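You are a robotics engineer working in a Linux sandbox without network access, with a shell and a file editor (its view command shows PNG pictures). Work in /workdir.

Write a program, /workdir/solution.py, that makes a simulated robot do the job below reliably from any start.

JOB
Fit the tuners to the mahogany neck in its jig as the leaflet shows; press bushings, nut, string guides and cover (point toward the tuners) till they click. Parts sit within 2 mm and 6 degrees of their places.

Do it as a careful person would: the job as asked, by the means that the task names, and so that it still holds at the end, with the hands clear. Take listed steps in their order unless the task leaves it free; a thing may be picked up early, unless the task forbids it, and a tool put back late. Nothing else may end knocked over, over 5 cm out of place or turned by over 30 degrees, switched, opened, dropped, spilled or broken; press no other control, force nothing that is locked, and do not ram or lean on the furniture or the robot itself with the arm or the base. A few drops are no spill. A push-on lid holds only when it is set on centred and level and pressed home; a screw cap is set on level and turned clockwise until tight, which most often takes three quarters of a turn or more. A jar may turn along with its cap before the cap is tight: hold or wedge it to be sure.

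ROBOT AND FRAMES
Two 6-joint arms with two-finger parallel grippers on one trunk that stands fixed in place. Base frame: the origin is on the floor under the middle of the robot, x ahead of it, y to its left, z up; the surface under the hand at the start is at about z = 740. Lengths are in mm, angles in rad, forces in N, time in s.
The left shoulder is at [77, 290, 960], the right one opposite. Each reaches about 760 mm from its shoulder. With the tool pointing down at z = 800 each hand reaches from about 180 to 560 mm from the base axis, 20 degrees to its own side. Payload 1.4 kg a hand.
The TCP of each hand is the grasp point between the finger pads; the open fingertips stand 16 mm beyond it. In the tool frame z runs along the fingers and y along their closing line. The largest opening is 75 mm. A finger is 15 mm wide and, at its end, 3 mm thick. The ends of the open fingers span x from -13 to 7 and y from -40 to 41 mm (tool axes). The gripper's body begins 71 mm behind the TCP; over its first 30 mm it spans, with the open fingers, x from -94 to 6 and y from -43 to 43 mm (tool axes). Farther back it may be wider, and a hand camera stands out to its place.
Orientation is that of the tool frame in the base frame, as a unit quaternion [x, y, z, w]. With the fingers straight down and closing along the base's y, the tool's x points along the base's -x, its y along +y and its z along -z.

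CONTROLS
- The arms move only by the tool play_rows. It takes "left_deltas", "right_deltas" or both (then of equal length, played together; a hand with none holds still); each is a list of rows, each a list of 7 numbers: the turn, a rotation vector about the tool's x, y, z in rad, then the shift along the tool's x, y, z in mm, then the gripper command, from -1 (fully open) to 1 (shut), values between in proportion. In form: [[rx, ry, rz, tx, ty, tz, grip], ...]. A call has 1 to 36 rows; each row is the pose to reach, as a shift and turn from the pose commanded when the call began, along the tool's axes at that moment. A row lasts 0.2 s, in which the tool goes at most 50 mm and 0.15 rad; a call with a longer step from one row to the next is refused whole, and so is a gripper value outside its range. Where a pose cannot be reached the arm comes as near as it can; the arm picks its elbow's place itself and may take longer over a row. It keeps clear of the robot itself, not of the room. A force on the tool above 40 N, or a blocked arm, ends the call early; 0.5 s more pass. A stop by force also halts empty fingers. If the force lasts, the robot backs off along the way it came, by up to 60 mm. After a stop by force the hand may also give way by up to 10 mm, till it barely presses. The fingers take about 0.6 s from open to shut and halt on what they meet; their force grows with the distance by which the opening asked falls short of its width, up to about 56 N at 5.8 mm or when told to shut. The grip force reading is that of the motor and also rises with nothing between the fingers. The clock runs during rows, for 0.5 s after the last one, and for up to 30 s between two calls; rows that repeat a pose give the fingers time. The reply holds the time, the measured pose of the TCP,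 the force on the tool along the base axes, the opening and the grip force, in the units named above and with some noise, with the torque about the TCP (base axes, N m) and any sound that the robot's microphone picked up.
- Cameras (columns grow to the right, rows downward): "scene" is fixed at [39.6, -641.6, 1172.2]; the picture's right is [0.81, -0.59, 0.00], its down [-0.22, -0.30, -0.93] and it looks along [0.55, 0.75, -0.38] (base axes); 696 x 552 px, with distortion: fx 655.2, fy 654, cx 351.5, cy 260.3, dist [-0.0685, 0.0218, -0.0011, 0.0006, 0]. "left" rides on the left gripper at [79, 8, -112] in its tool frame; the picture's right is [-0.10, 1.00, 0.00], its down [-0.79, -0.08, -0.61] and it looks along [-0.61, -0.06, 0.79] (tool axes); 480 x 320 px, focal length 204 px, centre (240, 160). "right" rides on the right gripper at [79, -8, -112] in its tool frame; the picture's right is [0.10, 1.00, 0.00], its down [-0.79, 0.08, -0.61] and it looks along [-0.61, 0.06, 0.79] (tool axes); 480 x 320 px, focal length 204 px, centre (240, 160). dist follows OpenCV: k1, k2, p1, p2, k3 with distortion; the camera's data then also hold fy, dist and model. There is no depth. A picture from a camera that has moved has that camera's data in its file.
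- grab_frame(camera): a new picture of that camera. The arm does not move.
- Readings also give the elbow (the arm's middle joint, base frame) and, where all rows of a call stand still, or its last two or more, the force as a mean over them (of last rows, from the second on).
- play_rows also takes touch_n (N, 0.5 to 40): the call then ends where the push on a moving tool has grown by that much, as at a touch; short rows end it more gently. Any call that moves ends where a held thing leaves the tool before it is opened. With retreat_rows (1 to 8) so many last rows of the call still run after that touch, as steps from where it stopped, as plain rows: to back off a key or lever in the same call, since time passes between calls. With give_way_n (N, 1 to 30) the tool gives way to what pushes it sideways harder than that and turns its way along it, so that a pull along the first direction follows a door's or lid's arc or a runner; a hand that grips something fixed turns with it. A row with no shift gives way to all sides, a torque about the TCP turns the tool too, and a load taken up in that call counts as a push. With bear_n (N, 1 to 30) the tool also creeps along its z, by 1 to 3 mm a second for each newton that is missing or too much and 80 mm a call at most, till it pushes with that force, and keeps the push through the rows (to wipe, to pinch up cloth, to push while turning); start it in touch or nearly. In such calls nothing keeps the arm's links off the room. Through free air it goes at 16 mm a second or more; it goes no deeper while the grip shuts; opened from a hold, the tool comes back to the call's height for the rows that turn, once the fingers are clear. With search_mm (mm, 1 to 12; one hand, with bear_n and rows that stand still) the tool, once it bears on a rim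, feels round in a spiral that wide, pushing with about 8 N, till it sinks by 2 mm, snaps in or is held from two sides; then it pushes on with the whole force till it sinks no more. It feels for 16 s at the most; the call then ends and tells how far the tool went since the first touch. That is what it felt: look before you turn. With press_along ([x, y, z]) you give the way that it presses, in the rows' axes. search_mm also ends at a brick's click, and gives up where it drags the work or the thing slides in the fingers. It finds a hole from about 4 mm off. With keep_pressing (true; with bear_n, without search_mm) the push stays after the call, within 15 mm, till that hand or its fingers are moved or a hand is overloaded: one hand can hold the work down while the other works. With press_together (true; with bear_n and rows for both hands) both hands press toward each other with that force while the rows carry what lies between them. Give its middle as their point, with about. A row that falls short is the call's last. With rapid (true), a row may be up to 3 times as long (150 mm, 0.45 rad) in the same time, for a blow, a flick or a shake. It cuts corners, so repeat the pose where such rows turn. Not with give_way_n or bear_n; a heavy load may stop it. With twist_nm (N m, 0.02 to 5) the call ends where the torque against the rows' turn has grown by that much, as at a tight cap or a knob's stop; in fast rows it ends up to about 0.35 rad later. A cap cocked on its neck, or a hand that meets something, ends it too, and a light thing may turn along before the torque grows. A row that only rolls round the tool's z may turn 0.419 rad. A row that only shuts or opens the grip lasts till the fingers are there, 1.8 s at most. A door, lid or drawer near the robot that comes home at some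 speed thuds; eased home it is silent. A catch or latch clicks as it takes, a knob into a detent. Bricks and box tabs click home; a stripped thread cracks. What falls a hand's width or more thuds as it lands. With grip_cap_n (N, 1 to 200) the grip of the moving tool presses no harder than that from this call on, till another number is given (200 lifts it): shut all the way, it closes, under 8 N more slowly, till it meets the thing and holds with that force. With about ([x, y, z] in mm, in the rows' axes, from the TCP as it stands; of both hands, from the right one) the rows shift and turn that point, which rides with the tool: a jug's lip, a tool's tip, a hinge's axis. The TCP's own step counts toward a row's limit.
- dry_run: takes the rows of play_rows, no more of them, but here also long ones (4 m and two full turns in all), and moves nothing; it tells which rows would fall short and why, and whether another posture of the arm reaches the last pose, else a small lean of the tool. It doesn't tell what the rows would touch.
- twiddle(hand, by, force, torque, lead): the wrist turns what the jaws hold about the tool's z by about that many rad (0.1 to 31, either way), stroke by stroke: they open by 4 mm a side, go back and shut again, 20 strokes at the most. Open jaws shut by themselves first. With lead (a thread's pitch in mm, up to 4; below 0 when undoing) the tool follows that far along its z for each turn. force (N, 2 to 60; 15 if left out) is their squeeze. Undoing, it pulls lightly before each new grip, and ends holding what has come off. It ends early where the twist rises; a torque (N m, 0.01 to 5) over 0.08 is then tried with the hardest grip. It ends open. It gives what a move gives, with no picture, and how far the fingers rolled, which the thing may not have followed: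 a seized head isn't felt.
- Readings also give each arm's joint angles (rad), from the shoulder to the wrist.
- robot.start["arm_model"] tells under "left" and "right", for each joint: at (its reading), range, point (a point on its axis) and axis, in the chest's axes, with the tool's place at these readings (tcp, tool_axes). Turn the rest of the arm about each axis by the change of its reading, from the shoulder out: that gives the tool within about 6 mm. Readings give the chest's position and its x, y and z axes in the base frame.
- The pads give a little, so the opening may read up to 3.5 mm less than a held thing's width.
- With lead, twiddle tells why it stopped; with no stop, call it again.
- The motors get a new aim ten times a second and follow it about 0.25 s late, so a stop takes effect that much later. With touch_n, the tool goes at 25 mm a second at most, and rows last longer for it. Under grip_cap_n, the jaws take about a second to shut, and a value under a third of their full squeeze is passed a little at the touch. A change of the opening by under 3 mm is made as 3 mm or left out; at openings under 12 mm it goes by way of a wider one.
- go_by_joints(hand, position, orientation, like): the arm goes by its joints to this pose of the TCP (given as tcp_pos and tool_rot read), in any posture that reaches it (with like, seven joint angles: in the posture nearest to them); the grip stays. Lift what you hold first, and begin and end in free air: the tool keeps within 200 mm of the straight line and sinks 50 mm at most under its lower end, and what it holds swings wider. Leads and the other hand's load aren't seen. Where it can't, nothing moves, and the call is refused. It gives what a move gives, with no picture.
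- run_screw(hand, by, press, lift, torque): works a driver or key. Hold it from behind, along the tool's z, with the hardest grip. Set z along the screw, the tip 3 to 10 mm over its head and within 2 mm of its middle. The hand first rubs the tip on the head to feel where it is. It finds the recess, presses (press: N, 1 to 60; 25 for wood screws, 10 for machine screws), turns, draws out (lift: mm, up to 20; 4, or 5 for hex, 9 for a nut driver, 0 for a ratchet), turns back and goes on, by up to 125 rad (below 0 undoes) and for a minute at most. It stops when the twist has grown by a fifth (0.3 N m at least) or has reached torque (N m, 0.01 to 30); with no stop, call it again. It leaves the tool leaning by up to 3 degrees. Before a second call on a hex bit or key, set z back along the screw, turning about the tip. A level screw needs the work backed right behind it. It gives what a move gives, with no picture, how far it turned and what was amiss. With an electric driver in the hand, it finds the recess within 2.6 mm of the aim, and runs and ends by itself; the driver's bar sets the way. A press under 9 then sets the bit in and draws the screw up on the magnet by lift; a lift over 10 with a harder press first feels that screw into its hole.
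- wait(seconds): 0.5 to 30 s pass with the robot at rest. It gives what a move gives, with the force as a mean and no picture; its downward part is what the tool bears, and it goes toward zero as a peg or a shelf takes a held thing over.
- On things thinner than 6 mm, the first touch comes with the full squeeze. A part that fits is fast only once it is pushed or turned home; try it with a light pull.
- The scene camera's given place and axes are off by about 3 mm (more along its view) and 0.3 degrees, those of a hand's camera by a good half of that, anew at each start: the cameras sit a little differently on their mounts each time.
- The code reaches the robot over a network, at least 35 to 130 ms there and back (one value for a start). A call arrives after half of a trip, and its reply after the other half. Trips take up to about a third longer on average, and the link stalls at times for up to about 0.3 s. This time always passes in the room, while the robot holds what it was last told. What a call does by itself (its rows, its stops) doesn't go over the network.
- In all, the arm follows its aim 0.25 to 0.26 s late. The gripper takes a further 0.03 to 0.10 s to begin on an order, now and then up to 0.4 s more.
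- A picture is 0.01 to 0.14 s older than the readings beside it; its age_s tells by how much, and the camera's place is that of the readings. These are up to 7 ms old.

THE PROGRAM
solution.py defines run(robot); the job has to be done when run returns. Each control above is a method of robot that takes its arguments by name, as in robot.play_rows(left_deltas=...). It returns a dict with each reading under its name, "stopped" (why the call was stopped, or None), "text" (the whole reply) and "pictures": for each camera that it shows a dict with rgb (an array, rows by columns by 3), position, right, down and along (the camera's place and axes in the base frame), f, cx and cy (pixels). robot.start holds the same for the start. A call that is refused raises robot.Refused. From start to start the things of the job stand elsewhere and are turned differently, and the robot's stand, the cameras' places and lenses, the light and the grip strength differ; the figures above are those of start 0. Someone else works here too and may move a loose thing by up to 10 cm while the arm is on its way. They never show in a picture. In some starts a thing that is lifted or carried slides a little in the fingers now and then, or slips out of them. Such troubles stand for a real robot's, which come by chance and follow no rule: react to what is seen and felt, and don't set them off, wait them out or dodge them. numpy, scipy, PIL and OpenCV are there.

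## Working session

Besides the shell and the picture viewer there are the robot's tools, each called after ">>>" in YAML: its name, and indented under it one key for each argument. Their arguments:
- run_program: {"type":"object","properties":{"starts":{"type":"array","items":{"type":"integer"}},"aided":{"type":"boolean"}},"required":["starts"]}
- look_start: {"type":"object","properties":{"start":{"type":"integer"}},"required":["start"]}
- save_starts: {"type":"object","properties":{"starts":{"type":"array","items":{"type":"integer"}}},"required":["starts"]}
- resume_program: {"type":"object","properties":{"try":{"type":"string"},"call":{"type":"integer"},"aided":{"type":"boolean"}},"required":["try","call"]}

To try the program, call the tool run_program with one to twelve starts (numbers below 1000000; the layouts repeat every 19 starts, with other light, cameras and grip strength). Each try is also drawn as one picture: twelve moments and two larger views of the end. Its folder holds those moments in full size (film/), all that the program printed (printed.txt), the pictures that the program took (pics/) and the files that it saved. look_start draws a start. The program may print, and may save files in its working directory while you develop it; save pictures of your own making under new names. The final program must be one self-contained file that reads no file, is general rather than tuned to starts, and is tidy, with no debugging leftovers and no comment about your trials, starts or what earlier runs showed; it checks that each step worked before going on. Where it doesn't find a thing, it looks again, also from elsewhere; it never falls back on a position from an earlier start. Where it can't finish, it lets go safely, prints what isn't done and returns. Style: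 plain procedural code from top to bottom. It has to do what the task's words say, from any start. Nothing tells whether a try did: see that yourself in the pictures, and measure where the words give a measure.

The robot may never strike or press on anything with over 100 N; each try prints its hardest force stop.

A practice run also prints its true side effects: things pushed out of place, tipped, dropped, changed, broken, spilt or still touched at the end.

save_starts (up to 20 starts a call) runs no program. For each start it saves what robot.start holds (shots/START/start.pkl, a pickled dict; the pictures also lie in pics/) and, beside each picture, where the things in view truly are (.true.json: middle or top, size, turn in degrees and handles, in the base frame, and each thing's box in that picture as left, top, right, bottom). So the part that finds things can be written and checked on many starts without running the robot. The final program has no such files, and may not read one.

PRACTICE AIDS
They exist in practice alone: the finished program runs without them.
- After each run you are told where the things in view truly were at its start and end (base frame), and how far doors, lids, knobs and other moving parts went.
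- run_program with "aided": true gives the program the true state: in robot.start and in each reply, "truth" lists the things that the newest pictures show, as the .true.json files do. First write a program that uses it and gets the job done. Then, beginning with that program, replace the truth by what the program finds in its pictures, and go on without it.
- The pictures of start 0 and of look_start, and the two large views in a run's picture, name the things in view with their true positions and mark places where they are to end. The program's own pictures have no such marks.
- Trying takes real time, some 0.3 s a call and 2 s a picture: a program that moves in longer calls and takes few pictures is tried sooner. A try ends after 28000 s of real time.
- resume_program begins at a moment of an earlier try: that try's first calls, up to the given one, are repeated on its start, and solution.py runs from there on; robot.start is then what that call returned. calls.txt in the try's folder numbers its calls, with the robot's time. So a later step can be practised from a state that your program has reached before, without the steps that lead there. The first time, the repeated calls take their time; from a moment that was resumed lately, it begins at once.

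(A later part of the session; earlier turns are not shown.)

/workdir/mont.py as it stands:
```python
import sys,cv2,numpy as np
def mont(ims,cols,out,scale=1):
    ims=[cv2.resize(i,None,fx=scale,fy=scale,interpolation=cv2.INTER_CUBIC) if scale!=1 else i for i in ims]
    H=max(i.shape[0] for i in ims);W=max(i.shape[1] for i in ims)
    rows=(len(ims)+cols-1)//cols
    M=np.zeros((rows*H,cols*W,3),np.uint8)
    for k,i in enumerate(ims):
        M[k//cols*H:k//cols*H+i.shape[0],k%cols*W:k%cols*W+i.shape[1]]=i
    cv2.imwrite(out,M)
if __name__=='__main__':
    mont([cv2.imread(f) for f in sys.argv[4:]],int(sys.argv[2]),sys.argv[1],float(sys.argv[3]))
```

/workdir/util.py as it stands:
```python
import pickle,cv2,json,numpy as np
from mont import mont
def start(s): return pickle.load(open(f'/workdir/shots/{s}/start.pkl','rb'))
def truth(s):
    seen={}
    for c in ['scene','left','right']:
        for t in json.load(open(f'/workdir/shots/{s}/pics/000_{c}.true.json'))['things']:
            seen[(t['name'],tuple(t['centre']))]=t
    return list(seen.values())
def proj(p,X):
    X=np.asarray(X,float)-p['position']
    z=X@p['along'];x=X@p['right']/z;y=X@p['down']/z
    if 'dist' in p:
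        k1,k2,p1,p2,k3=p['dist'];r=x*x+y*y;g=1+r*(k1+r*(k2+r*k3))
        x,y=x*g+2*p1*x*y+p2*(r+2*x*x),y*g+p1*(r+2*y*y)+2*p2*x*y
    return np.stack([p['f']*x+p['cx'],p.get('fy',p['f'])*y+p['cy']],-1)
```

```bash
cd /workdir; cat src/d_parts.py; cat lib.py rec.py nk.py solution.py
```

```text
# ---------------------------------------------------------------- the parts' shapes

IVORY, BRASS, DARK, STEEL, MIRROR = range(5)
PEGS = [(0, y, 3.0, 753.0) for y in np.linspace(-238, 4, 6)] + [(0, y, 4.5, 756.0) for y in (56, 104)]


def sphere_directions(count):
    height = 1 - (2 * np.arange(count) + 1) / count
    angle = np.arange(count) * np.pi * (3 - 5**0.5)
    return np.c_[np.sqrt(1 - height**2) * np.cos(angle), np.sqrt(1 - height**2) * np.sin(angle), height]


SIGHTS = sphere_directions(300)


def solid(material, outline, levels, frame=np.eye(4)):
    """A convex solid: the outline, scaled and raised as each (scale, height) of the levels says."""
    rings = np.array([apply(frame, np.c_[np.array(outline) * scale, np.full(len(outline), height)]) for scale, height in levels])
    following = np.roll(rings, -1, 1)
    faces = list(np.stack([rings[:-1], following[:-1], following[1:], rings[1:]], 2).reshape(-1, 4, 3))
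    faces += [rings[0, ::-1], rings[-1]]
    normals = np.array([unit(np.cross(face, np.roll(face, -1, 0)).sum(0)) for face in faces])
    offsets = np.array([face[0] @ normal for face, normal in zip(faces, normals)])
    return Record(material=material, faces=faces, normals=normals, offsets=offsets, corners=rings.reshape(-1, 3))


def turned_solid(material, levels, frame=np.eye(4)):
    return solid(material, circle(0, 0, 0.987, 0, 16)[:, :2], levels, frame)


def rounded(wide, long, radius):
    angles = np.repeat(np.arange(4), 3) * 90 * DEG + np.tile([0, 45, 90], 4) * DEG
    signs = np.repeat([[1, 1], [-1, 1], [-1, -1], [1, -1]], 3, 0)
    return signs * [wide - radius, long - radius] + radius * np.c_[np.cos(angles), np.sin(angles)]


def block(material, x, y, wide, long, bottom, top):
    return solid(material, np.array(rectangle(x, y, wide, long, 0))[:, :2], [(1, bottom), (1, top)])


def hidden(solids, points, sights):
    """For each line of sight and each point, whether one of the solids is in the way."""
    result = np.zeros((len(sights), len(points)), bool)
    for body in solids:
        slope = (sights @ body.normals.T + 1e-7).astype(np.float32)[:, None]
        crossing = (body.offsets - 0.03 - points @ body.normals.T).astype(np.float32) / slope
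        result |= np.where(slope < 0, crossing, 0).max(-1) < np.where(slope > 0, crossing, np.inf).min(-1)
    return result


def shape(solids, centre, spacing, **facts):
    """Samples of a part's surface and edges, and the directions from which each can be seen."""
    skin, edges = [], []
    for body in solids:
        triangles = np.array([(face[0], face[k], face[k + 1], normal) for face, normal in zip(body.faces, body.normals)
                              for k in range(1, len(face) - 1)])
        first, second = triangles[:, 1] - triangles[:, 0], triangles[:, 2] - triangles[:, 0]
        areas = np.cumsum(length(np.cross(first, second)) / 2)
        count = np.arange(int(areas[-1] / spacing**2) + 1) + 0.5
        which = np.searchsorted(areas, count * areas[-1] / len(count))
        shares = np.outer(count, [0.7549, 0.5698]) % 1
        shares = np.where(shares.sum(1, keepdims=True) > 1, 1 - shares, shares)
        points = triangles[which, 0] + shares[:, :1] * first[which] + shares[:, 1:] * second[which]
        skin.append(np.c_[points, triangles[which, 3], np.full(len(count), body.material)])
        sides = {}
        for face, normal in zip(body.faces, body.normals):
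            for start, end in zip(face, np.roll(face, -1, 0)):
                sides.setdefault(tuple(sorted((tuple(start), tuple(end)))), []).append(normal)
        for (start, end), normals in sides.items():
            step = np.subtract(end, start)
            count = max(round(length(step) / (1.5 * spacing)), 1)
            if length(step) > 0.3:
                edges += [np.r_[start + step * (k + 0.5) / count, unit(step), normals[0], normals[1], length(step) / count]
                          for k in range(count)]
    skin, edges = np.vstack(skin), np.array(edges)
    skin_seen = ~hidden(solids, skin[:, :3] + 0.05 * skin[:, 3:6], SIGHTS)
    edge_seen = ~hidden(solids, edges[:, :3] + 0.05 * (edges[:, 6:9] + edges[:, 9:12]), SIGHTS)
    outer, outer_edges = skin_seen.any(0), edge_seen.any(0)
    corners = np.vstack([body.corners for body in solids])
    hull = np.vstack([corners[np.unique((corners @ SIGHTS.T).argmax(0))], skin[outer, :3][::outer.sum() // 70 + 1]])
    return Record(solids=solids, centre=np.array(centre, float), patch=spacing**2, skin=skin[outer], edges=edges[outer_edges],
                  skin_seen=skin_seen[:, outer], edge_seen=edge_seen[:, outer_edges], hull=hull,
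                  radius=length(corners - centre).max(), **facts)


def with_up(up):
    """The shortest turn that makes this direction of a part point up."""
    axis = np.cross(unit(up), Z)
    return turn((unit(axis) if length(axis) > 1e-6 else X) * np.arccos(np.clip(unit(up)[2], -1, 1)))


def attitudes(resting, leaning, yaws):
    """Orientations in which a part may lie, and for each whether it would rest so on level ground."""
    ups = np.array([with_up(np.array(up, float)) for up in [*resting, *leaning]])
    spins = turn(np.outer(np.radians(yaws), Z))
    return Record(rotations=(spins[None] @ ups[:, None]).reshape(-1, 3, 3), resting=unit(np.array(resting, float)),
                  level=np.repeat(np.arange(len(ups)) < len(resting), len(spins)))


def tipped(degrees, toward=(0,)):
    return [(np.sin(a) * np.cos(b), np.sin(a) * np.sin(b), np.cos(a)) for a in np.radians(degrees) for b in np.radians(toward)]


def tuner_shape(offset):
    """Origin under the post, x toward the button, whose shaft lies this far to the side."""
    shaft = pose(turn(Y * np.pi / 2), (0, offset, 5))
    solids = [solid(STEEL, rounded(10, 12, 3), [(1, 0), (1, 10)]), turned_solid(STEEL, [(4, 10), (4, 13)]),
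              turned_solid(STEEL, [(3, 13), (3, 37)]), turned_solid(STEEL, [(2, 10), (2, 27)], shaft),
              solid(IVORY, rounded(6.5, 9, 4.5), [(1, 2.5), (1, 7.5)], pose(position=(33.5, offset, 0)))]
    side = np.sign(offset)
    leaning = tipped((18, 36), range(0, 360, 45)) + tipped((56, 80, 105), range(0, 360, 60))
    return shape(solids, (33.5, offset, 5), 2.0, weight=(2, 0, 8), spins=1, colour=IVORY, scatter=5,
                 attitudes=attitudes([Z, X, side * Y], leaning, range(0, 360, 8)))


def part_shapes():
    bushing = [turned_solid(BRASS, [(4.7, 0), (4.7, 6)]), turned_solid(BRASS, [(7, 6), (7, 8), (6, 9)]),
               turned_solid(DARK, [(3.2, -0.08), (3.2, 9.08)])]
    guide = [turned_solid(STEEL, [(1.4, 0), (2, 0.8), (2, 6.5)]), turned_solid(STEEL, [(3.5, 6.5), (3.5, 12.5)]),
             turned_solid(STEEL, [(5.5, 12.5), (5.5, 16)])]
    nut = [block(IVORY, 0, 0, 21.5, 2.5, 0, 10)]
    cover = [block(DARK, 0, 0, 3.7, 10.7, 0, 6),
             solid(IVORY, [(0, -21), (7, -14), (10.5, 15), (-10.5, 15), (-7, -14)], [(1, 6), (1, 9)])]
    return {
        "far tuner": tuner_shape(-6.0), "near tuner": tuner_shape(6.0),
        "bushing": shape(bushing, (0, 0, 6), 1.2, weight=(0, 0, 6), spins=0, colour=BRASS, scatter=4, attitudes=attitudes(
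            tipped((0, 63, 180)), tipped((15, 30, 45, 80, 95, 115, 135, 158)), range(0, 360, 15))),
        "guide": shape(guide, (0, 0, 10), 1.1, weight=(0, 0, 11.5), spins=0, colour=STEEL, scatter=6, attitudes=attitudes(
            tipped((73, 180)), tipped((0, 20, 40, 57, 90, 108, 128, 155)), range(0, 360, 12))),
        "nut": shape(nut, (0, 0, 5), 1.8, weight=(0, 0, 5), spins=2, colour=IVORY, scatter=10, attitudes=attitudes(
            [Y, Z], [(x, *np.array(up)[[0, 2]]) for x in (-0.25, 0, 0.25) for up in tipped(range(-60, 91, 30))], range(0, 180, 5))),
        "cover": shape(cover, (0, 0, 7.5), 1.7, weight=(0, 0, 6), spins=1, colour=IVORY, scatter=6, attitudes=attitudes(
            [Z, -Z], tipped((14, 28), range(0, 360, 45)) + tipped((42, 60), range(0, 360, 45)), range(0, 360, 10))),
    }


# ---------------------------------------------------------------- finding parts in pictures

MAP_CORNER, MAP_SIZE = np.array([-330, -450]), (660, 1130)
# Tones of the surfaces behind the parts, and how far they vary.
BACKDROP = {"mat": (0, 0, 0, 0.035, 0.035, 0.14), "wood": (0.53, -0.08, -0.2, 0.05, 0.06, 0.16),
            "jig": (0.43, -0.18, 0.45, 0.04, 0.07, 0.16), "nest": (-0.2, 0.62, -0.1, 0.1, 0.1, 0.2),
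            "mahogany": (0.7, -0.06, -0.2, 0.08, 0.07, 0.2), "dim": (0.55, -0.15, -0.7, 0.16, 0.2, 0.4),
            "any": (0.3, 0, 0, 2, 2, 2)}


def ground_blocks():
    """What parts may rest on, as (outline of the top, backdrop of top and sides), from low to high."""
    blocks = []
    for name, top, side in (("strip", "wood", "dim"), ("board", "wood", "dim"), ("jig", "jig", "dim"),
                            ("nest", "nest", "nest"), ("cork", "dim", "dim")):
        body, *slab = SLABS[name]
        frame = S.body[body] if body else np.eye(4)
        blocks.append((apply(frame, np.array(rectangle(*slab))), 754 if slab[-1] > 754 else TABLE, top, side))
        if name == "strip":
            blocks += [(apply(frame, circle(*peg, 8)), 749, "jig", "dim") for peg in PEGS]
    head = [(k * x, y, HEAD_TOP) for k in (1, -1) for x, y in HEAD_SIDE] + [(k * 22, NUT_EDGE, HEAD_TOP) for k in (1, -1)]
    shank = [(k * neck_half_width(y), y, FINGERBOARD_TOP) for k in (1, -1) for y in (NUT_EDGE, NECK_END)]
    if S.cradle is not None:
        blocks.append((apply(S.cradle, np.array(rectangle(0, 235, 34, 312, 0))), TABLE, "any", "any"))
    if S.neck_known:
        neck = S.body["neck"]
        blocks += [(apply(neck, np.array(head)), neck[2, 3], "mahogany", "any"), (apply(neck, np.array(shank)), neck[2, 3], "any", "any")]
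    return blocks


def fill(image, pixels, value):
    hull = cv2.convexHull(np.round(np.clip(pixels, -9e3, 9e3) * 16).astype(np.int32))
    cv2.fillConvexPoly(image, hull, value, shift=4)


def map_ground():
    S.ground = np.full(MAP_SIZE, TABLE, np.float32)
    for outline, _, _, _ in ground_blocks():
        fill(S.ground, (outline[:, :2] - MAP_CORNER)[:, ::-1], float(outline[:, 2].mean()))
    S.footing = cv2.erode(S.ground, np.ones((3, 3)))


def ground_at(points, ground=None):
    cells = np.clip((points[..., :2] - MAP_CORNER + 0.5).astype(int), 0, np.subtract(MAP_SIZE, 1))
    return (S.ground if ground is None else ground)[cells[..., 0], cells[..., 1]]


def silhouette(camera, points):
    """Pixels of a convex set of points, cut off where it passes behind the camera."""
    depth = project(camera, points)[1] - 15
    front, back = np.nonzero((depth[:, None] > 0) & (depth[None] <= 0))
    cuts = points[front] + (points[back] - points[front]) * (depth[front] / (depth[front] - depth[back]))[:, None]
    return project(camera, np.vstack([points[depth > 0], cuts]))[0]


def evidence(view):
    """For each material, a map of how well each pixel speaks for it rather than for the bare bench."""
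    if getattr(view, "maps", None) is not None:
        return view.maps
    labels = np.zeros(PICTURE, np.uint8)
    for outline, foot, top, side in ground_blocks():
        for points, name in ((np.vstack([outline, outline * [1, 1, 0] + foot * Z]), side), (outline, top)):
            pixels = silhouette(view.camera, points)
            if len(pixels):
                fill(labels, pixels, list(BACKDROP).index(name))
    table = np.array(list(BACKDROP.values()), np.float32)[labels]
    mean = cv2.GaussianBlur(table[..., :3], (0, 0), 1.1)
    variance = cv2.GaussianBlur(table[..., :3] ** 2 + table[..., 3:] ** 2, (0, 0), 1.1) - mean**2
    tone, rgb = cv2.GaussianBlur(view.tone, (0, 0), 0.6), cv2.GaussianBlur(view.rgb, (0, 0), 0.6)
    grain = (2.2 / (rgb[..., [0, 2, 1]] + 2)) ** 2
    away = tone - mean
    away[..., 2] = np.where(away[..., 2] < 0, away[..., 2] / 4, away[..., 2])
    strange = np.clip((np.sqrt(np.sum(away**2 / (variance + grain), -1)) - 1.8) / 1.8, 0, 1)
    red, blue, light = np.moveaxis(tone, -1, 0)

    def within(value, low, high, margin):
        return np.clip(np.minimum(value - low, high - value) / margin + 1, 0, 1)

    glare = within(rgb[..., 1], 238, 999, 20)
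    ivory = within(red, 0.24, 0.35, 0.08) * within(blue, -0.06, 0.13, 0.07) * (0.6 + 0.4 * within(light, 0.2, 9, 0.5))
    brass = within(blue, -9, -0.3, 0.17) * within(red, 0.1, 0.8, 0.2)
    steel = within(red, 0.17, 0.33, 0.1) * within(blue, 0.11, 0.3, 0.1)
    ivory, brass, steel = np.maximum(ivory, glare * (blue > -0.05)), np.maximum(brass, glare * 0.8), np.maximum(steel, glare * (blue > 0.05))
    dark = within(light, -9, -0.9, 0.6)
    view.maps = np.array([strange * (1.7 * ivory + 0.3) - 1, strange * (1.7 * brass + 0.3) - 1, 1.2 * dark - 0.4,
                          strange * (0.8 * steel + 0.8) - 0.6, strange * (0.6 - 0.4 * ivory * (light > 0.2)) - 0.12], np.float32)
    view.maps[:, (labels == list(BACKDROP).index("any")) | (view.mask > 0)] = 0
    view.slopes = np.dstack([cv2.Sobel(np.sqrt(view.rgb + 2), cv2.CV_32F, *order, scale=1 / 8) for order in ((1, 0), (0, 1))])
    return view.maps


def choose(weights, count):
    """For each row, so many columns drawn evenly by weight, and the weight that each then stands for."""
    total = weights.sum(1) + 1e-9
    running = np.cumsum(weights, 1) / total[:, None] + np.arange(len(weights))[:, None]
    wanted = (np.arange(count) + 0.5) / count + np.arange(len(weights))[:, None]
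    index = np.searchsorted(running.ravel(), wanted) - weights.shape[1] * np.arange(len(weights))[:, None]
    return np.clip(index, 0, weights.shape[1] - 1), total / count


def sights_of(model, frames, view):
    """The direction to the camera in each part frame, and the nearest tabulated direction."""
    sight = unit(apply(inverse(frames), view.camera[None, :3, 3])[:, 0] - model.weight)
    return sight, (sight @ SIGHTS.T).argmax(1)


def visible_skin(model, frames, view, count):
    """Points spread evenly over what shows of the part, their materials, and the area of each."""
    sight, nearest = sights_of(model, frames, view)
    facing = sight @ model.skin[:, 3:6].T
    index, area = choose(np.maximum(facing, 0) * model.skin_seen[nearest] * model.patch, count)
    skin = model.skin[index]
    mirrored = 2 * np.take_along_axis(facing, index, 1)[..., None] * skin[..., 3:6] - sight[:, None]
    low = (skin[..., 6] == STEEL) & (np.sum(mirrored * frames[:, None, 2, :3], -1) < 0.05)
    return apply(frames, skin[..., :3]), np.where(low, MIRROR, skin[..., 6]).astype(int), area


def visible_edges(model, frames, view, count):
    """Points spread along the part's outline and creases, their directions, and the length of each."""
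    sight, nearest = sights_of(model, frames, view)
    edges = model.edges
    first, second = sight @ edges[:, 6:9].T > 0, sight @ edges[:, 9:12].T > 0
    crease = np.sum(edges[:, 6:9] * edges[:, 9:12], 1) < 0.5
    shown = ((first != second) + 0.5 * (first & second & crease)) * model.edge_seen[nearest]
    index, step = choose(shown * edges[:, 12] * np.sqrt(np.maximum(1 - (sight @ edges[:, 3:6].T) ** 2, 0)), count)
< truncated lines 264-327 >
..., :, 1])
    clarity = across**2 / (np.sum(slopes**2, (2, 3)) + 0.02)
    merit = clarity**2 * across / (across + 0.5) * np.exp(-0.5 * (steps / reach) ** 2) * (abs(steps) <= reach)
    error, merit = best_peaks(across, merit, steps)
    free = sample(view.mask, pixels, cv2.INTER_NEAREST) == 0
    return points, gain, error.reshape(free.shape), merit.reshape(free.shape) * free, step[:, None] * free


def refine(model, views, frames, prior, rests=True, reaches=(3.0, 2.2, 1.5, 1.0, 0.8)):
    """Pulls the poses onto the edges in the views; the prior is each pose's information matrix."""
    total = np.zeros((len(frames), 6))
    for reach in reaches:
        hub = apply(frames, np.array([model.weight], float))
        slopes, errors, weights, scales = [], [], [], []
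        for view in views:
            evidence(view)
            size = resolution(view, hub[0, 0])
            points, gain, error, merit, step = edge_errors(model, frames, view, max(reach * size, 1.5))
            slopes.append(np.concatenate([np.cross(points - hub, gain), gain], -1))
            errors.append(error)
            weights.append(merit * step * size / 3)
            scales.append(np.full(error.shape, max(reach * size / 3, 0.45)))
        slopes, errors, weights, scales = (np.concatenate(each, 1) for each in (slopes, errors, weights, scales))
        fixed, pull = prior + np.diag([20, 20, 20, 0.1, 0.1, 0.1]), -np.einsum("hij,hj->hi", np.broadcast_to(prior, (len(frames), 6, 6)), total)
        fixed = np.broadcast_to(fixed, (len(frames), 6, 6)).copy()
        if rests:
            fixed[:, 5, 5] += np.where(prior[..., 0, 0] > 1e3, 30, 1)
            pull[:, 5] += np.where(prior[..., 0, 0] > 1e3, 30, 1) * np.clip(resting_lift(model, frames), -2, 2)
        move = np.zeros((len(frames), 6))
        for _ in range(3):
            weight = weights / (scales**2 + (errors - np.einsum("hni,hi->hn", slopes, move)) ** 2)
            weighted = np.swapaxes(slopes * weight[..., None], 1, 2)
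            move = np.linalg.solve(fixed + weighted @ slopes, pull[..., None] + weighted @ errors[..., None])[..., 0]
        total += move
        spin = turn(move[:, :3])
        frames = pose(spin @ frames[:, :3, :3], np.einsum("hij,hj->hi", spin, frames[:, :3, 3] - hub[:, 0]) + hub[:, 0] + move[:, 3:])
    return frames


def appraise(model, views, frames):
    """For each pose: the evidence for it, and the shares of its colours and of its edges that fit."""
    colour = area_seen = edges = length_seen = 1e-6
    for view in views:
        maps, size = evidence(view), resolution(view, frames[0, :3, 3])
        points, material, area = visible_skin(model, frames, view, 240)
        pixels = project(view.camera, points)[0]
        area = area * min(size, 1.5)
        area_seen = area_seen + area * np.sum((sample(view.mask, pixels, cv2.INTER_NEAREST) == 0) * np.where(material == MIRROR, 0.3, 1), 1)
        pixels[..., 1] = np.clip(pixels[..., 1], 0, PICTURE[0] - 1) + PICTURE[0] * material
        colour = colour + area * sample(maps.reshape(-1, PICTURE[1]), pixels).sum(1)
        _, _, error, merit, step = edge_errors(model, frames, view, 1.5, 120)
        step = step * min(size, 1.5)
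        edges = edges + np.sum(merit * np.exp(-(error / (0.5 + 0.25 * size)) ** 2) * step, 1)
        length_seen = length_seen + step.sum(1)
    return colour + 4 * (edges - 0.15 * length_seen), colour / area_seen, edges / length_seen


def views_on(views, spot, count=3):
    """The few views that show a spot best."""
    showing = [view for view in views if in_sight(view, spot, 6)]
    return sorted(showing, key=lambda view: length(view.camera[:3, 3] - spot) + 60 * (not in_sight(view, spot, 25)))[:count]


def identify(kinds, views, spot):
    """The part of one of these kinds that best explains what the views show at a spot."""
    best = None
    for kind in kinds:
        model = S.shapes[kind]
        frames, level = rough_poses(model, views, spot, 16)
        prior = np.where(level[:, None, None], np.diag([3e4, 3e4, 0, 0, 0, 0]), np.diag([8.0, 8, 0, 0, 0, 0]))
        frames = refine(model, views, frames, prior)
        score, colour, edges = appraise(model, views, frames)
        uneven = np.ptp(ground_at(apply(frames, model.hull * 1.2 - 0.2 * np.array(model.weight))), axis=1) > 1
        score -= abs(score) * (np.where(level, 0, np.where(uneven, 0.03, 0.12)) + 0.05 * np.maximum(abs(resting_lift(model, frames)) - 1, 0))
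        k = score.argmax()
        if best is None or score[k] > best.score:
            best = Record(kind=kind, frame=frames[k], level=level[k], score=score[k], colour=colour[k], edges=edges[k])
    return best


def spots_of(views, material, size, least, area):
    """Places on the bench where a material shows in the views, the clearest first."""
    grid = np.stack(np.meshgrid(np.arange(*area[0], 1.5), np.arange(*area[1], 1.5), indexing="ij"), -1)
    points = np.dstack([grid, ground_at(grid, S.footing) + 6])
    total, weights = 0, 0.02
    for view in views:
        pixels, depth = project(view.camera, points)
        weight = (depth > 30) * (sample(view.mask, pixels, cv2.INTER_NEAREST) == 0) * (200 / length(points - view.camera[:3, 3])) ** 5
        total, weights = total + weight * np.maximum(sample(evidence(view)[material], pixels), 0), weights + weight
    smooth = cv2.GaussianBlur(total / weights, (0, 0), size / 1.5)
    peaks = (smooth >= cv2.dilate(smooth, np.ones((9, 9)))) & (smooth > least)
    return points[peaks][np.argsort(-smooth[peaks])]


def distance_to(part, point):
    model = S.shapes[part.kind]
    return length((apply(part.frame, model.skin[:, :3]) - point)[:, :2]).min()


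def find_parts(views, area, kinds=None, known=()):
    """All parts that the views show within an area, ((least x, greatest x), (least y, greatest y))."""
    found = []
    for material, size, least in ((IVORY, 5, 0.18), (BRASS, 3.5, 0.2), (STEEL, 3, 0.13)):
        wanted = [kind for kind, model in S.shapes.items() if model.colour == material and (kinds is None or kind in kinds)]
        for spot in spots_of(views, material, size, least, area) if wanted else []:
            showing = views_on(views, spot)
            if not showing or any(distance_to(part, spot) < 3 for part in [*found, *known]):
                continue
            part = identify(wanted, showing, spot)
            if part.colour > 0.15 and part.edges > 0.2:
                found.append(part)
    return found
# development: loads the source parts into this namespace
import glob,pickle,sys,time
for f in sorted(glob.glob('/workdir/src/*.py')): exec(compile(open(f).read(),f,'exec'))
from mont import mont
from util import start,truth
np.set_printoptions(precision=2,suppress=True,linewidth=180)
def bgr(v,gamma=1): return np.ascontiguousarray((np.clip(v[:,:,::-1]/255.,0,1)**gamma*255).astype(np.uint8))
def replay(path,each=None):
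    D=pickle.load(open(path,'rb'));cur={}
    begin(Record(start=D['start'],grab_frame=lambda camera:{'pictures':{camera:cur['p']}}));expect_bench();V=[];first=True
    for h in HANDS[::-1]:
        cur['p']=D['start']['pictures'][h];v=snap(h);n=nest_in(v)
        try: fit_fingers(h,[(v,S.arm[h].width)])
        except Setback as e: print(e)
        if n is None: print('no nest',h);continue
        if first: S.origin=S.origin+n;v=snap(h);first=False
        anchor(v);V.append(v);v.tag='start';v.k=-1
    if each: each()
    for k,e in enumerate(D['log']):
        if e['cam']=='scene': continue
        take_readings(e['read']);cur['p']=e['pic'];v=look(e['cam']);v.tag=e['tag'];v.k=k;v.truth=e['truth'];V.append(v)
    return V
def draw(v,pts,col=(0,0,255),im=None,sc=1):
    if im is None: im=cv2.resize(bgr(v.rgb),None,fx=sc,fy=sc,interpolation=cv2.INTER_CUBIC)
    uv,z=project(v.camera,pts)
    for u,w in (uv[z>20]+.5)*sc-.5:
        if abs(u)+abs(w)<1e4: cv2.circle(im,(int(round(u)),int(round(w))),0 if sc<3 else 1,col,-1)
    return im
def markpts():
    F=np.array([S.body[n] for n in BODY_STATE]+[np.eye(4)])[S.marks[:,16].astype(int)]
    return np.einsum('nij,nj->ni',F[:,:3,:3],S.marks[:,:3])+F[:,:3,3]
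def ortho(V,x0,x1,y0,y1,z,sc,F=np.eye(4),pw=6):
    # picture right = +y, down = +x (so that it is seen from above, unmirrored)
    gy,gx=np.meshgrid(np.arange(y0,y1,1/sc),np.arange(x0,x1,1/sc));P=apply(F,np.stack([gx,gy,gx*0+z],-1).reshape(-1,3)).reshape(gx.shape+(3,));A=0;W=1e-30
    for v in V:
        if v.matches<60: continue
        uv,d=project(v.camera,P);ok=(d>20)&(uv[...,0]>0)&(uv[...,0]<479)&(uv[...,1]>0)&(uv[...,1]<319)
        uv=uv.astype('f4');ok&=cv2.remap(v.mask,uv,None,0)==0
        w=ok*((v.camera[2,3]-P[...,2])/np.maximum(d,20)**3*1e4)**pw
        A=A+cv2.remap(v.rgb,uv,None,cv2.INTER_CUBIC)*w[...,None];W=W+w
    return A/W[...,None]
def grid(im,x0,y0,sc,step=10):
    for k in range(int(np.ceil(y0/step)),int((y0+im.shape[1]/sc)/step)+1):
        u=int(round((k*step-y0)*sc));cv2.line(im,(u,0),(u,8),(0,255,255));cv2.putText(im,str(k*step),(u-10,20),0,.4,(0,255,255))
        for j in range(int(np.ceil(x0/step)),int((x0+im.shape[0]/sc)/step)+1):
            w=int(round((j*step-x0)*sc));cv2.drawMarker(im,(u,w),(0,255,255),0,3)
            cv2.putText(im,str(j*step),(2,w+4),0,.4,(0,255,255))
    return im
def slim(v): return Record(**{**vars(v),'rgb':v.rgb.astype(np.uint8),'tone':None,'mat':S.arm[v.hand].mat if not hasattr(v,'mat') else v.mat})
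def fat(v):
    rgb=v.rgb.astype('f4');l=np.log(rgb+2)
    return Record(**{**vars(v),'rgb':rgb,'tone':np.dstack([l[...,0]-l[...,1],l[...,2]-l[...,1],l[...,1]])-v.mat})
def extra(r): return [l for l in r['text'].split('\n') if not l.startswith(('left_','right_','chest','time_s','left joints','right joints','head pan','truth'))]
def overlay(v,parts,c,half,out=200):
    uv,d=project(v.camera,np.array(c,float));r=half*204/d;k=out/(2*r);A=np.array([[k,0,out/2-.5-k*uv[0]],[0,k,out/2-.5-k*uv[1]]])
    im=cv2.warpAffine(bgr(v.rgb,.8),A,(out,out),flags=cv2.INTER_CUBIC)
    for p in parts:
        P=visible_edges(S.shapes[p.kind],p.frame[None],v,110)[0][0]
        for u,w in project(v.camera,P)[0]*k+A[:,2]:
            if 0<=u<out-1 and 0<=w<out-1: im[int(w+.5),int(u+.5)]=(255,0,255)
    return im
def mid(p):
    C=np.vstack([b.corners for b in S.shapes[p.kind].solids]);return apply(p.frame,((C.min(0)+C.max(0))/2)[None])[0]
def tilt(p): return np.degrees(np.arccos(np.clip(p.frame[2,2],-1,1)))
def text(im,t): cv2.putText(im,t,(2,12),0,.42,(0,255,255));return im
# development: a stand-in for the robot that records every call
import pickle,time,zlib
class Tape:
    def __init__(s,robot):
        s.r=robot;s.start=robot.start;s.Refused=robot.Refused;s.calls=[];s.truth=robot.start.get('truth')
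    def __getattr__(s,name):
        f=getattr(s.r,name)
        def g(**k):
            r=f(**k);s.calls.append((name,k,r))
            if r.get('truth'): s.truth=r['truth']
            return r
        return g
    def save(s,**more): pickle.dump(dict(start=s.start,calls=s.calls,**more),open('tape.pkl','wb'))
import lib
from lib import *
G=vars(lib)
def place_neck(V):
    # coarse search over x,y,yaw by edge strength
    m=neck_marks();best=[]
    hyp=np.array([[x,y,a] for x in np.arange(100,165,2.) for y in np.arange(-40,30,2.) for a in np.arange(-3.5,3.6,.5)*DEG])
    P=np.array([[x,y,14.] for x,y in POSTS]+[[0,y,26.] for y in (187.5,245.3,297,343,452.5,481.3,506.5)]);sg=np.r_[[-1]*6,[1]*7]
    F=pose(turn(np.outer(hyp[:,2],Z)),np.c_[hyp[:,:2],764+0*hyp[:,0]]);W=apply(F,P);sc=0
    for v in V:
        if v.matches<80: continue
        g=v.tone[...,2];g=(cv2.GaussianBlur(g,(0,0),1.5)-cv2.GaussianBlur(g,(0,0),5))*(v.mask==0);uv,d=project(v.camera,W)
        sc=sc+(sample(g,uv)*sg*(d>20)).sum(1)
    return F[sc.argmax()]
Hs=0;bs=0
par=[('HEAD_TOP',None),('FINGERBOARD_TOP',None),('NECK_END',None),('NUT_EDGE',None)]
ALL=[]
for p in ['004_start0','004_start1','004_start2','005_start10','005_start17']:
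    V=replay(f'runs/{p}/log.pkl');F=place_neck(V[::2])
    def each():
        expect_body('neck',F,[.002,.005,.01,1.5,1.5,1.]);S.marks=np.vstack([S.marks,neck_marks()])
    V=replay(f'runs/{p}/log.pkl',each);F=S.body['neck'];print(p,F[:3,3],turn_of(F)/DEG,' '.join('%d'%(10*getattr(v,'share',0)) for v in V))
    m=neck_marks();P=apply(F,m[:,:3]);Tn=m[:,3:6]@F[:3,:3].T
    for v in V:
        if v.matches<80: continue
        uv,n,gain,d=edge_geometry(v.camera,P,Tn);out=np.cross(Tn,Z)
        ok=(d>30)&(d<260)&np.all((uv>3)&(uv<(476,316)),1)&((gain*out).sum(1)>.5)&((m[:,15]==0)|((out*(P-v.camera[:3,3])).sum(1)>0))
        if ok.sum()<3: continue
        e,f=match_marks(v,v.camera,P[ok],Tn[ok],m[ok],np.full(ok.sum(),3.));i=np.nonzero(ok)[0][f]
        ALL.append(np.c_[i,e[f],gain[i]@F[:3,:3],(gain*out).sum(1)[i]])
    pickle.dump((V,F,S.body),open(f'/tmp/{p}.pkl','wb'))
A=np.vstack(ALL);i=A[:,0].astype(int);p=m[i];maho=p[:,9]==.6;fret=p[:,9]==.15;rose=p[:,15]==1
def rep(name,sel,cols='xyzo',sym=False):
    J=A[sel][:,2:6].copy()
    if sym: J[:,0]*=np.sign(p[sel,0])
    J=J[:,['xyzo'.index(c) for c in cols]];e=A[sel,1];w=np.ones(len(e))
    for _ in range(8): x=np.linalg.solve(J.T*w@J+1e-3*np.eye(len(cols)),J.T@(w*e));w=1/(.1+(e-J@x)**2)
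    print(name,sel.sum(),dict(zip(cols,np.round(x,2).tolist())),'res %.2f'%np.median(abs(e-J@x)))
for x,y in POSTS: rep(f'post{x,y}',maho&(length(p[:,:2]-[x,y])<6))
for x,y in GUIDE_HOLES: rep(f'guide{x,y}',maho&(length(p[:,:2]-[x,y])<3))
cv=maho&(abs(p[:,0])<5)&(p[:,1]>60);rep('cav sides',cv&(abs(p[:,4])>.9),'xzo');rep('cav ends',cv&(abs(p[:,4])<.1),'yzo')
for (x0,y0),(x1,y1) in zip(HEAD_SIDE,HEAD_SIDE[1:]): rep(f'side{y0,y1}',maho&(p[:,1]>y0)&(p[:,1]<y1)&((abs(p[:,0])>27)|(p[:,1]<-55)|(p[:,1]>87)),'zo')
for y0,y1 in ((110,210),(210,320),(320,420),(420,546)):
    r=(p[:,1]>y0)&(p[:,1]<y1);rep(f'fret{y0}',fret&r&(p[:,2]>FINGERBOARD_TOP+.1),'yzo');rep('dot',fret&r&(p[:,2]<FINGERBOARD_TOP+.1));rep('rose',rose&r&(abs(p[:,4])>.9),'zo')
rep('end',rose&(abs(p[:,4])<.1),'o')
import os;os.environ['OMP_NUM_THREADS']='1';os.environ['OPENBLAS_NUM_THREADS']='1'
import sys;sys.path.insert(0,'/workdir')
from lib import *
from rec import Tape
def run(robot):
    robot=Tape(robot);begin(robot);expect_bench();V=[];t0=time.time()
    def keep(v,tag):
        v=slim(v);v.tag=tag;v.truth=robot.truth;v.tool=tool_pose(v.hand);V.append(v)
    try:
        for hand,spots in (('right',[(0,-110),(-130,-150),(-130,-270),(0,-260),(130,-270),(130,-140),(120,20),(-130,-30)]),('left',[(130,130),(130,300),(110,460),(0,480),(-130,450),(-130,330),(-130,210),(-130,90)])):
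            keep(find_nest(hand,hand=='right'),'nest');measure_fingers(hand)
            for x,y in spots:
                try: keep(view_of(hand,(x,y,750),210),'survey')
                except Setback as e: print(x,y,e,extra(S.reply))
    finally:
        pickle.dump(dict(V=V,body=S.body,origin=S.origin),open('views.pkl','wb'))
        print(S.origin,len(robot.calls),'%.0fs'%(time.time()-t0),' '.join('%d'%(10*getattr(v,'share',0)) for v in V))
```

```bash
cd /workdir; sed -n 262,330p src/d_parts.py; cat crops.py; ls runs; ls /tmp/*.pkl
```

```text
    shown = ((first != second) + 0.5 * (first & second & crease)) * model.edge_seen[nearest]
    index, step = choose(shown * edges[:, 12] * np.sqrt(np.maximum(1 - (sight @ edges[:, 3:6].T) ** 2, 0)), count)
    return apply(frames, edges[index, :3]), edges[index, 3:6] @ np.swapaxes(frames[:, :3, :3], 1, 2), step


def resting_lift(model, frames):
    """How far each pose has to be raised to just touch the ground."""
    points = apply(frames, model.hull)
    return (ground_at(points, S.footing) - points[..., 2]).max(-1)


def resolution(view, point):
    return FOCAL / max(project(view.camera, point)[1], 1)


def in_sight(view, point, margin=0.0):
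    pixel, depth = project(view.camera, np.asarray(point, float))
    border = 3 + margin * FOCAL / max(depth, 1)
    return (depth > 30 and np.all(pixel > border) and np.all(pixel < np.array(PICTURE[::-1]) - border)
            and not view.mask[int(pixel[1]), int(pixel[0])])


def rough_poses(model, views, spot, count):
    """The poses near a spot that best fit the colours in the views, trying all attitudes."""
    rotations, level = model.attitudes.rotations, model.attitudes.level
    near = ground_at(spot + np.vstack([circle(0, 0, share * (model.radius + 4), 0, 24) for share in (0.3, 0.6, 1)]))
    if np.ptp(near) < 1:
        keep = level | (np.arange(len(level)) % 3 == 0)
        rotations, level = rotations[keep], level[keep]
    steps = np.linspace(-model.scatter, model.scatter, 7)
    shifts = np.array([(x, y, 0) for x in steps for y in steps if np.hypot(x, y) < 1.1 * model.scatter])
    frames = pose(rotations, spot - rotations @ model.centre)
    hull = apply(frames, model.hull).astype(np.float32)
    lifts = np.stack([(ground_at(hull + shift, S.footing) - hull[..., 2]).max(1) for shift in shifts.astype(np.float32)], 1)
    middle = np.median(lifts, 1, keepdims=True)
    frames, score = shifted(frames, middle * Z), 0
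    for view in views:
        points, material, area = visible_skin(model, frames, view, 48)
        centres = spot + shifts + lifts[..., None] * Z
        moves = project(view.camera, centres)[0] - project(view.camera, spot + middle[..., None] * Z)[0]
        pixels = project(view.camera, points)[0][:, None].astype(np.float32) + moves[:, :, None].astype(np.float32)
        pixels[..., 1] = np.clip(pixels[..., 1], 0, PICTURE[0] - 1) + (PICTURE[0] * material[:, None]).astype(np.float32)
        maps = evidence(view).reshape(-1, PICTURE[1])
        score = score + sample(maps, pixels).sum(-1) * area[:, None] * min(resolution(view, spot), 1.5)
    best = score.argmax(1)
    rows = np.arange(len(best))
    frames, score = shifted(frames, shifts[best] + (lifts[rows, best][:, None] - middle) * Z), score[rows, best]
    chosen = []
    marks = apply(frames, model.hull[::len(model.hull) // 8]) if model.spins else apply(frames, np.outer([0, 12], Z))
    for wanted, quota in ((level, count // 2), (~level, count)):
        left = np.where(wanted, score, -np.inf)
        while len(chosen) < quota and left.max() > -np.inf:
            chosen.append(left.argmax())
            left[length(marks - marks[chosen[-1]]).max(1) < 0.2 * model.radius + 1] = -np.inf
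    return frames[chosen], level[chosen]


def edge_errors(model, frames, view, reach, count=72):
    """Matches the part's edges in a view; gives their points, gains, errors in pixels and merits."""
    points, tangents, step = visible_edges(model, frames, view, count)
    pixels, normals, gain, _ = edge_geometry(view.camera, points, tangents)
    steps = np.arange(-np.ceil(reach) - 1, np.ceil(reach) + 1.1, 1.0 if reach > 2.5 else 0.5)
    slopes = np.dstack([sample(view.slopes[..., k:k + 3].copy(), pixels[:, :, None] + normals[:, :, None] * steps[:, None]).reshape(-1, len(steps), 3)
                        for k in (0, 3)]).reshape(-1, len(steps), 2, 3)
    flat = normals.reshape(-1, 1, 2, 1).astype(np.float32)
    across = length(slopes[:, :, 0] * flat[:, :, 0] + slopes[:, :, 1] * flat[:, :, 1])
    clarity = across**2 / (np.sum(slopes**2, (2, 3)) + 0.02)
    merit = clarity**2 * across / (across + 0.5) * np.exp(-0.5 * (steps / reach) ** 2) * (abs(steps) <= reach)
    error, merit = best_peaks(across, merit, steps)
from lib import *
def crop(v,c,half,out=180):
    uv,d=project(v.camera,np.array(c));r=half*204/d
    if d<20 or not(r*.6<uv[0]<480-r*.6 and r*.5<uv[1]<320): return None
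    if v.mask[int(np.clip(uv[1],0,319)),int(uv[0])]: return None
    k=out/(2*r);A=np.array([[k,0,out/2-.5-k*uv[0]],[0,k,out/2-.5-k*uv[1]]])
    return cv2.warpAffine(bgr(v.rgb,.8),A,(out,out),flags=cv2.INTER_CUBIC),d,A
def load(p):
    V,F,B=pickle.load(open(f'/tmp/{p}.pkl','rb'));s=int(p.split('start')[1]);tr=truth(s)
    n=[t for t in tr if 'neck' in t['name']][0];off=np.array(n['centre'])-apply(F,np.array([[0,236.6,13.]]))[0];off[2]=0
    return V,F,B,off
if __name__=='__main__':
  ims=[]
  for p in sys.argv[3:]:
    V,F,B,off=load(p)
    for name,half in eval(sys.argv[1]):
        c=[]
        for v in V:
            if v.matches<40: continue
            for t in getattr(v,'truth',None) or []:
                if name in t['name']:
                    r=crop(v,t['centre']-off,half,200)
                    if r: cv2.putText(r[0],'%d'%t['tilt'],(2,12),0,.4,(255,255,255));c.append(r)
        c.sort(key=lambda r:r[1]);ims+=[r[0] for r in c[:int(sys.argv[2])]]
  mont(ims,9,'v/a.png')
002_start1
003_start0
004_start0
004_start1
004_start2
004_start9
005_start0
005_start10
005_start17
006_start0
006_start9
007_start0
008_start0
008_start2
008_start9
/tmp/004_start0.pkl
/tmp/004_start1.pkl
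/tmp/004_start2.pkl
/tmp/005_start10.pkl
/tmp/005_start17.pkl
/tmp/inst.pkl
```

>>> look_start:
  start: 0

```text
time_s: 0.0
left_tcp_pos: [304.3, 139.0, 961.0]
left_tool_rot: [0.002, 1.0, 0.002, 0.004]
left_ft_force: [0.0, 0.0, -0.5]
left_moment: [0.0, -0.01, 0.01]
left_grip_width: 75.1
left_finger_force: 0.1
left_joint angles: [0.513, 0.218, 0.0, 1.656, 1.26, 1.578, 0.51]
left_elbow: [127.0, 261.9, 1218.0]
right_tcp_pos: [317.1, -104.4, 961.5]
right_tool_rot: [-0.003, 1.0, 0.001, 0.003]
right_ft_force: [-0.1, 0.2, -0.3]
right_moment: [0.01, 0.0, 0.0]
right_grip_width: 75.1
right_finger_force: 0.0
right_joint angles: [0.578, 0.332, 0.0, 1.51, 1.295, 1.573, 0.571]
right_elbow: [149.0, -241.9, 1210.1]
chest position: [0.2, 0.1, 959.9]
chest axes: [[1.0, 0.0004, 0.0], [-0.0004, 1.0, 0.0], [0.0, 0.0, 1.0]]
pictures: runs/009_start0/pics/000_scene.png, runs/009_start0/pics/000_right.png, runs/009_start0/pics/000_left.png
```

View /workdir/runs/009_start0/pics/000_scene.png

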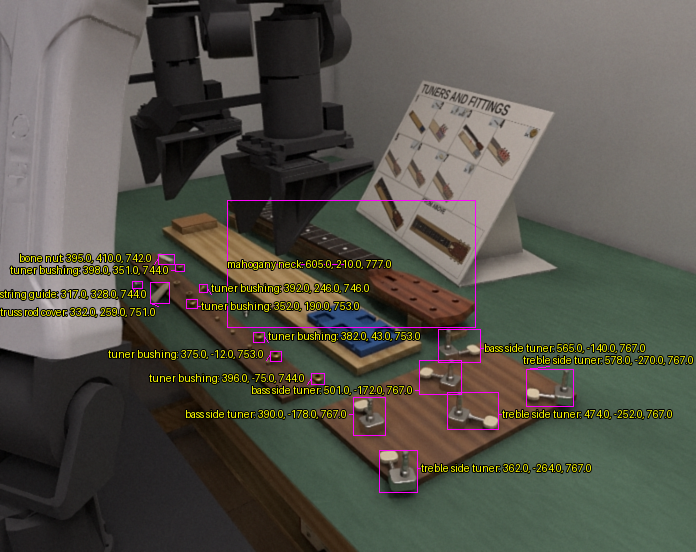

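View /workdir/runs/009_start0/pics/000_right.png

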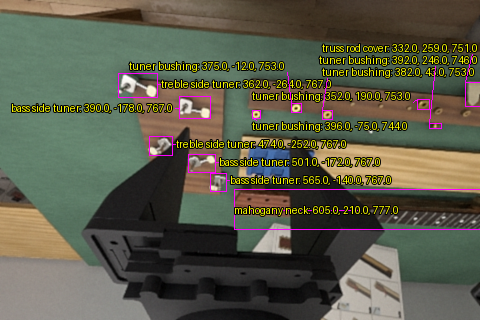

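```bash
cd /workdir; python3 -c "
from util import *
for t in truth(0): print({k:v for k,v in t.items() if k!='box'})
"
```

```text
{'name': 'mahogany neck', 'centre': [605.0, 210.0, 777.0], 'size': [618.0, 78.0, 27.0], 'yaw': -89.0, 'tilt': 0, 'foot_top_z': [764.0, 791.0]}
{'name': 'bass side tuner', 'centre': [390.0, -178.0, 767.0], 'size': [27.0, 50.0, 37.0], 'yaw': -9.0, 'tilt': 0, 'foot_top_z': [749.0, 786.0]}
{'name': 'bass side tuner', 'centre': [501.0, -172.0, 767.0], 'size': [27.0, 50.0, 37.0], 'yaw': 24.0, 'tilt': 0, 'foot_top_z': [749.0, 786.0]}
{'name': 'bass side tuner', 'centre': [565.0, -140.0, 767.0], 'size': [27.0, 50.0, 37.0], 'yaw': -104.0, 'tilt': 0, 'foot_top_z': [749.0, 786.0]}
{'name': 'treble side tuner', 'centre': [362.0, -264.0, 767.0], 'size': [27.0, 50.0, 37.0], 'yaw': -27.0, 'tilt': 0, 'foot_top_z': [749.0, 786.0]}
{'name': 'treble side tuner', 'centre': [474.0, -252.0, 767.0], 'size': [27.0, 50.0, 37.0], 'yaw': -153.0, 'tilt': 0, 'foot_top_z': [749.0, 786.0]}
{'name': 'treble side tuner', 'centre': [578.0, -270.0, 767.0], 'size': [27.0, 50.0, 37.0], 'yaw': 39.0, 'tilt': 0, 'foot_top_z': [749.0, 786.0]}
{'name': 'tuner bushing', 'centre': [352.0, 190.0, 753.0], 'size': [14.0, 14.0, 9.0], 'yaw': 86.0, 'tilt': 0, 'foot_top_z': [749.0, 758.0]}
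{'name': 'tuner bushing', 'centre': [398.0, 351.0, 744.0], 'size': [14.0, 14.0, 9.0], 'yaw': 168.0, 'tilt': 0, 'foot_top_z': [740.0, 749.0]}
{'name': 'tuner bushing', 'centre': [396.0, -75.0, 744.0], 'size': [14.0, 14.0, 9.0], 'yaw': -90.0, 'tilt': 0, 'foot_top_z': [740.0, 749.0]}
{'name': 'tuner bushing', 'centre': [382.0, 43.0, 753.0], 'size': [14.0, 14.0, 9.0], 'yaw': 158.0, 'tilt': 0, 'foot_top_z': [749.0, 758.0]}
{'name': 'tuner bushing', 'centre': [392.0, 246.0, 746.0], 'size': [14.0, 14.0, 9.0], 'yaw': 94.0, 'tilt': 63, 'foot_top_z': [737.0, 754.0]}
{'name': 'tuner bushing', 'centre': [375.0, -12.0, 753.0], 'size': [14.0, 14.0, 9.0], 'yaw': -56.0, 'tilt': 0, 'foot_top_z': [749.0, 758.0]}
{'name': 'bone nut', 'centre': [395.0, 410.0, 742.0], 'size': [5.0, 43.0, 10.0], 'yaw': 178.0, 'tilt': 90, 'foot_top_z': [740.0, 745.0]}
{'name': 'truss rod cover', 'centre': [332.0, 259.0, 751.0], 'size': [36.0, 21.0, 9.0], 'yaw': 0.0, 'tilt': 38, 'foot_top_z': [736.0, 765.0]}
{'name': 'string guide', 'centre': [317.0, 328.0, 744.0], 'size': [11.0, 11.0, 16.0], 'yaw': 25.0, 'tilt': 73, 'foot_top_z': [736.0, 751.0]}
```

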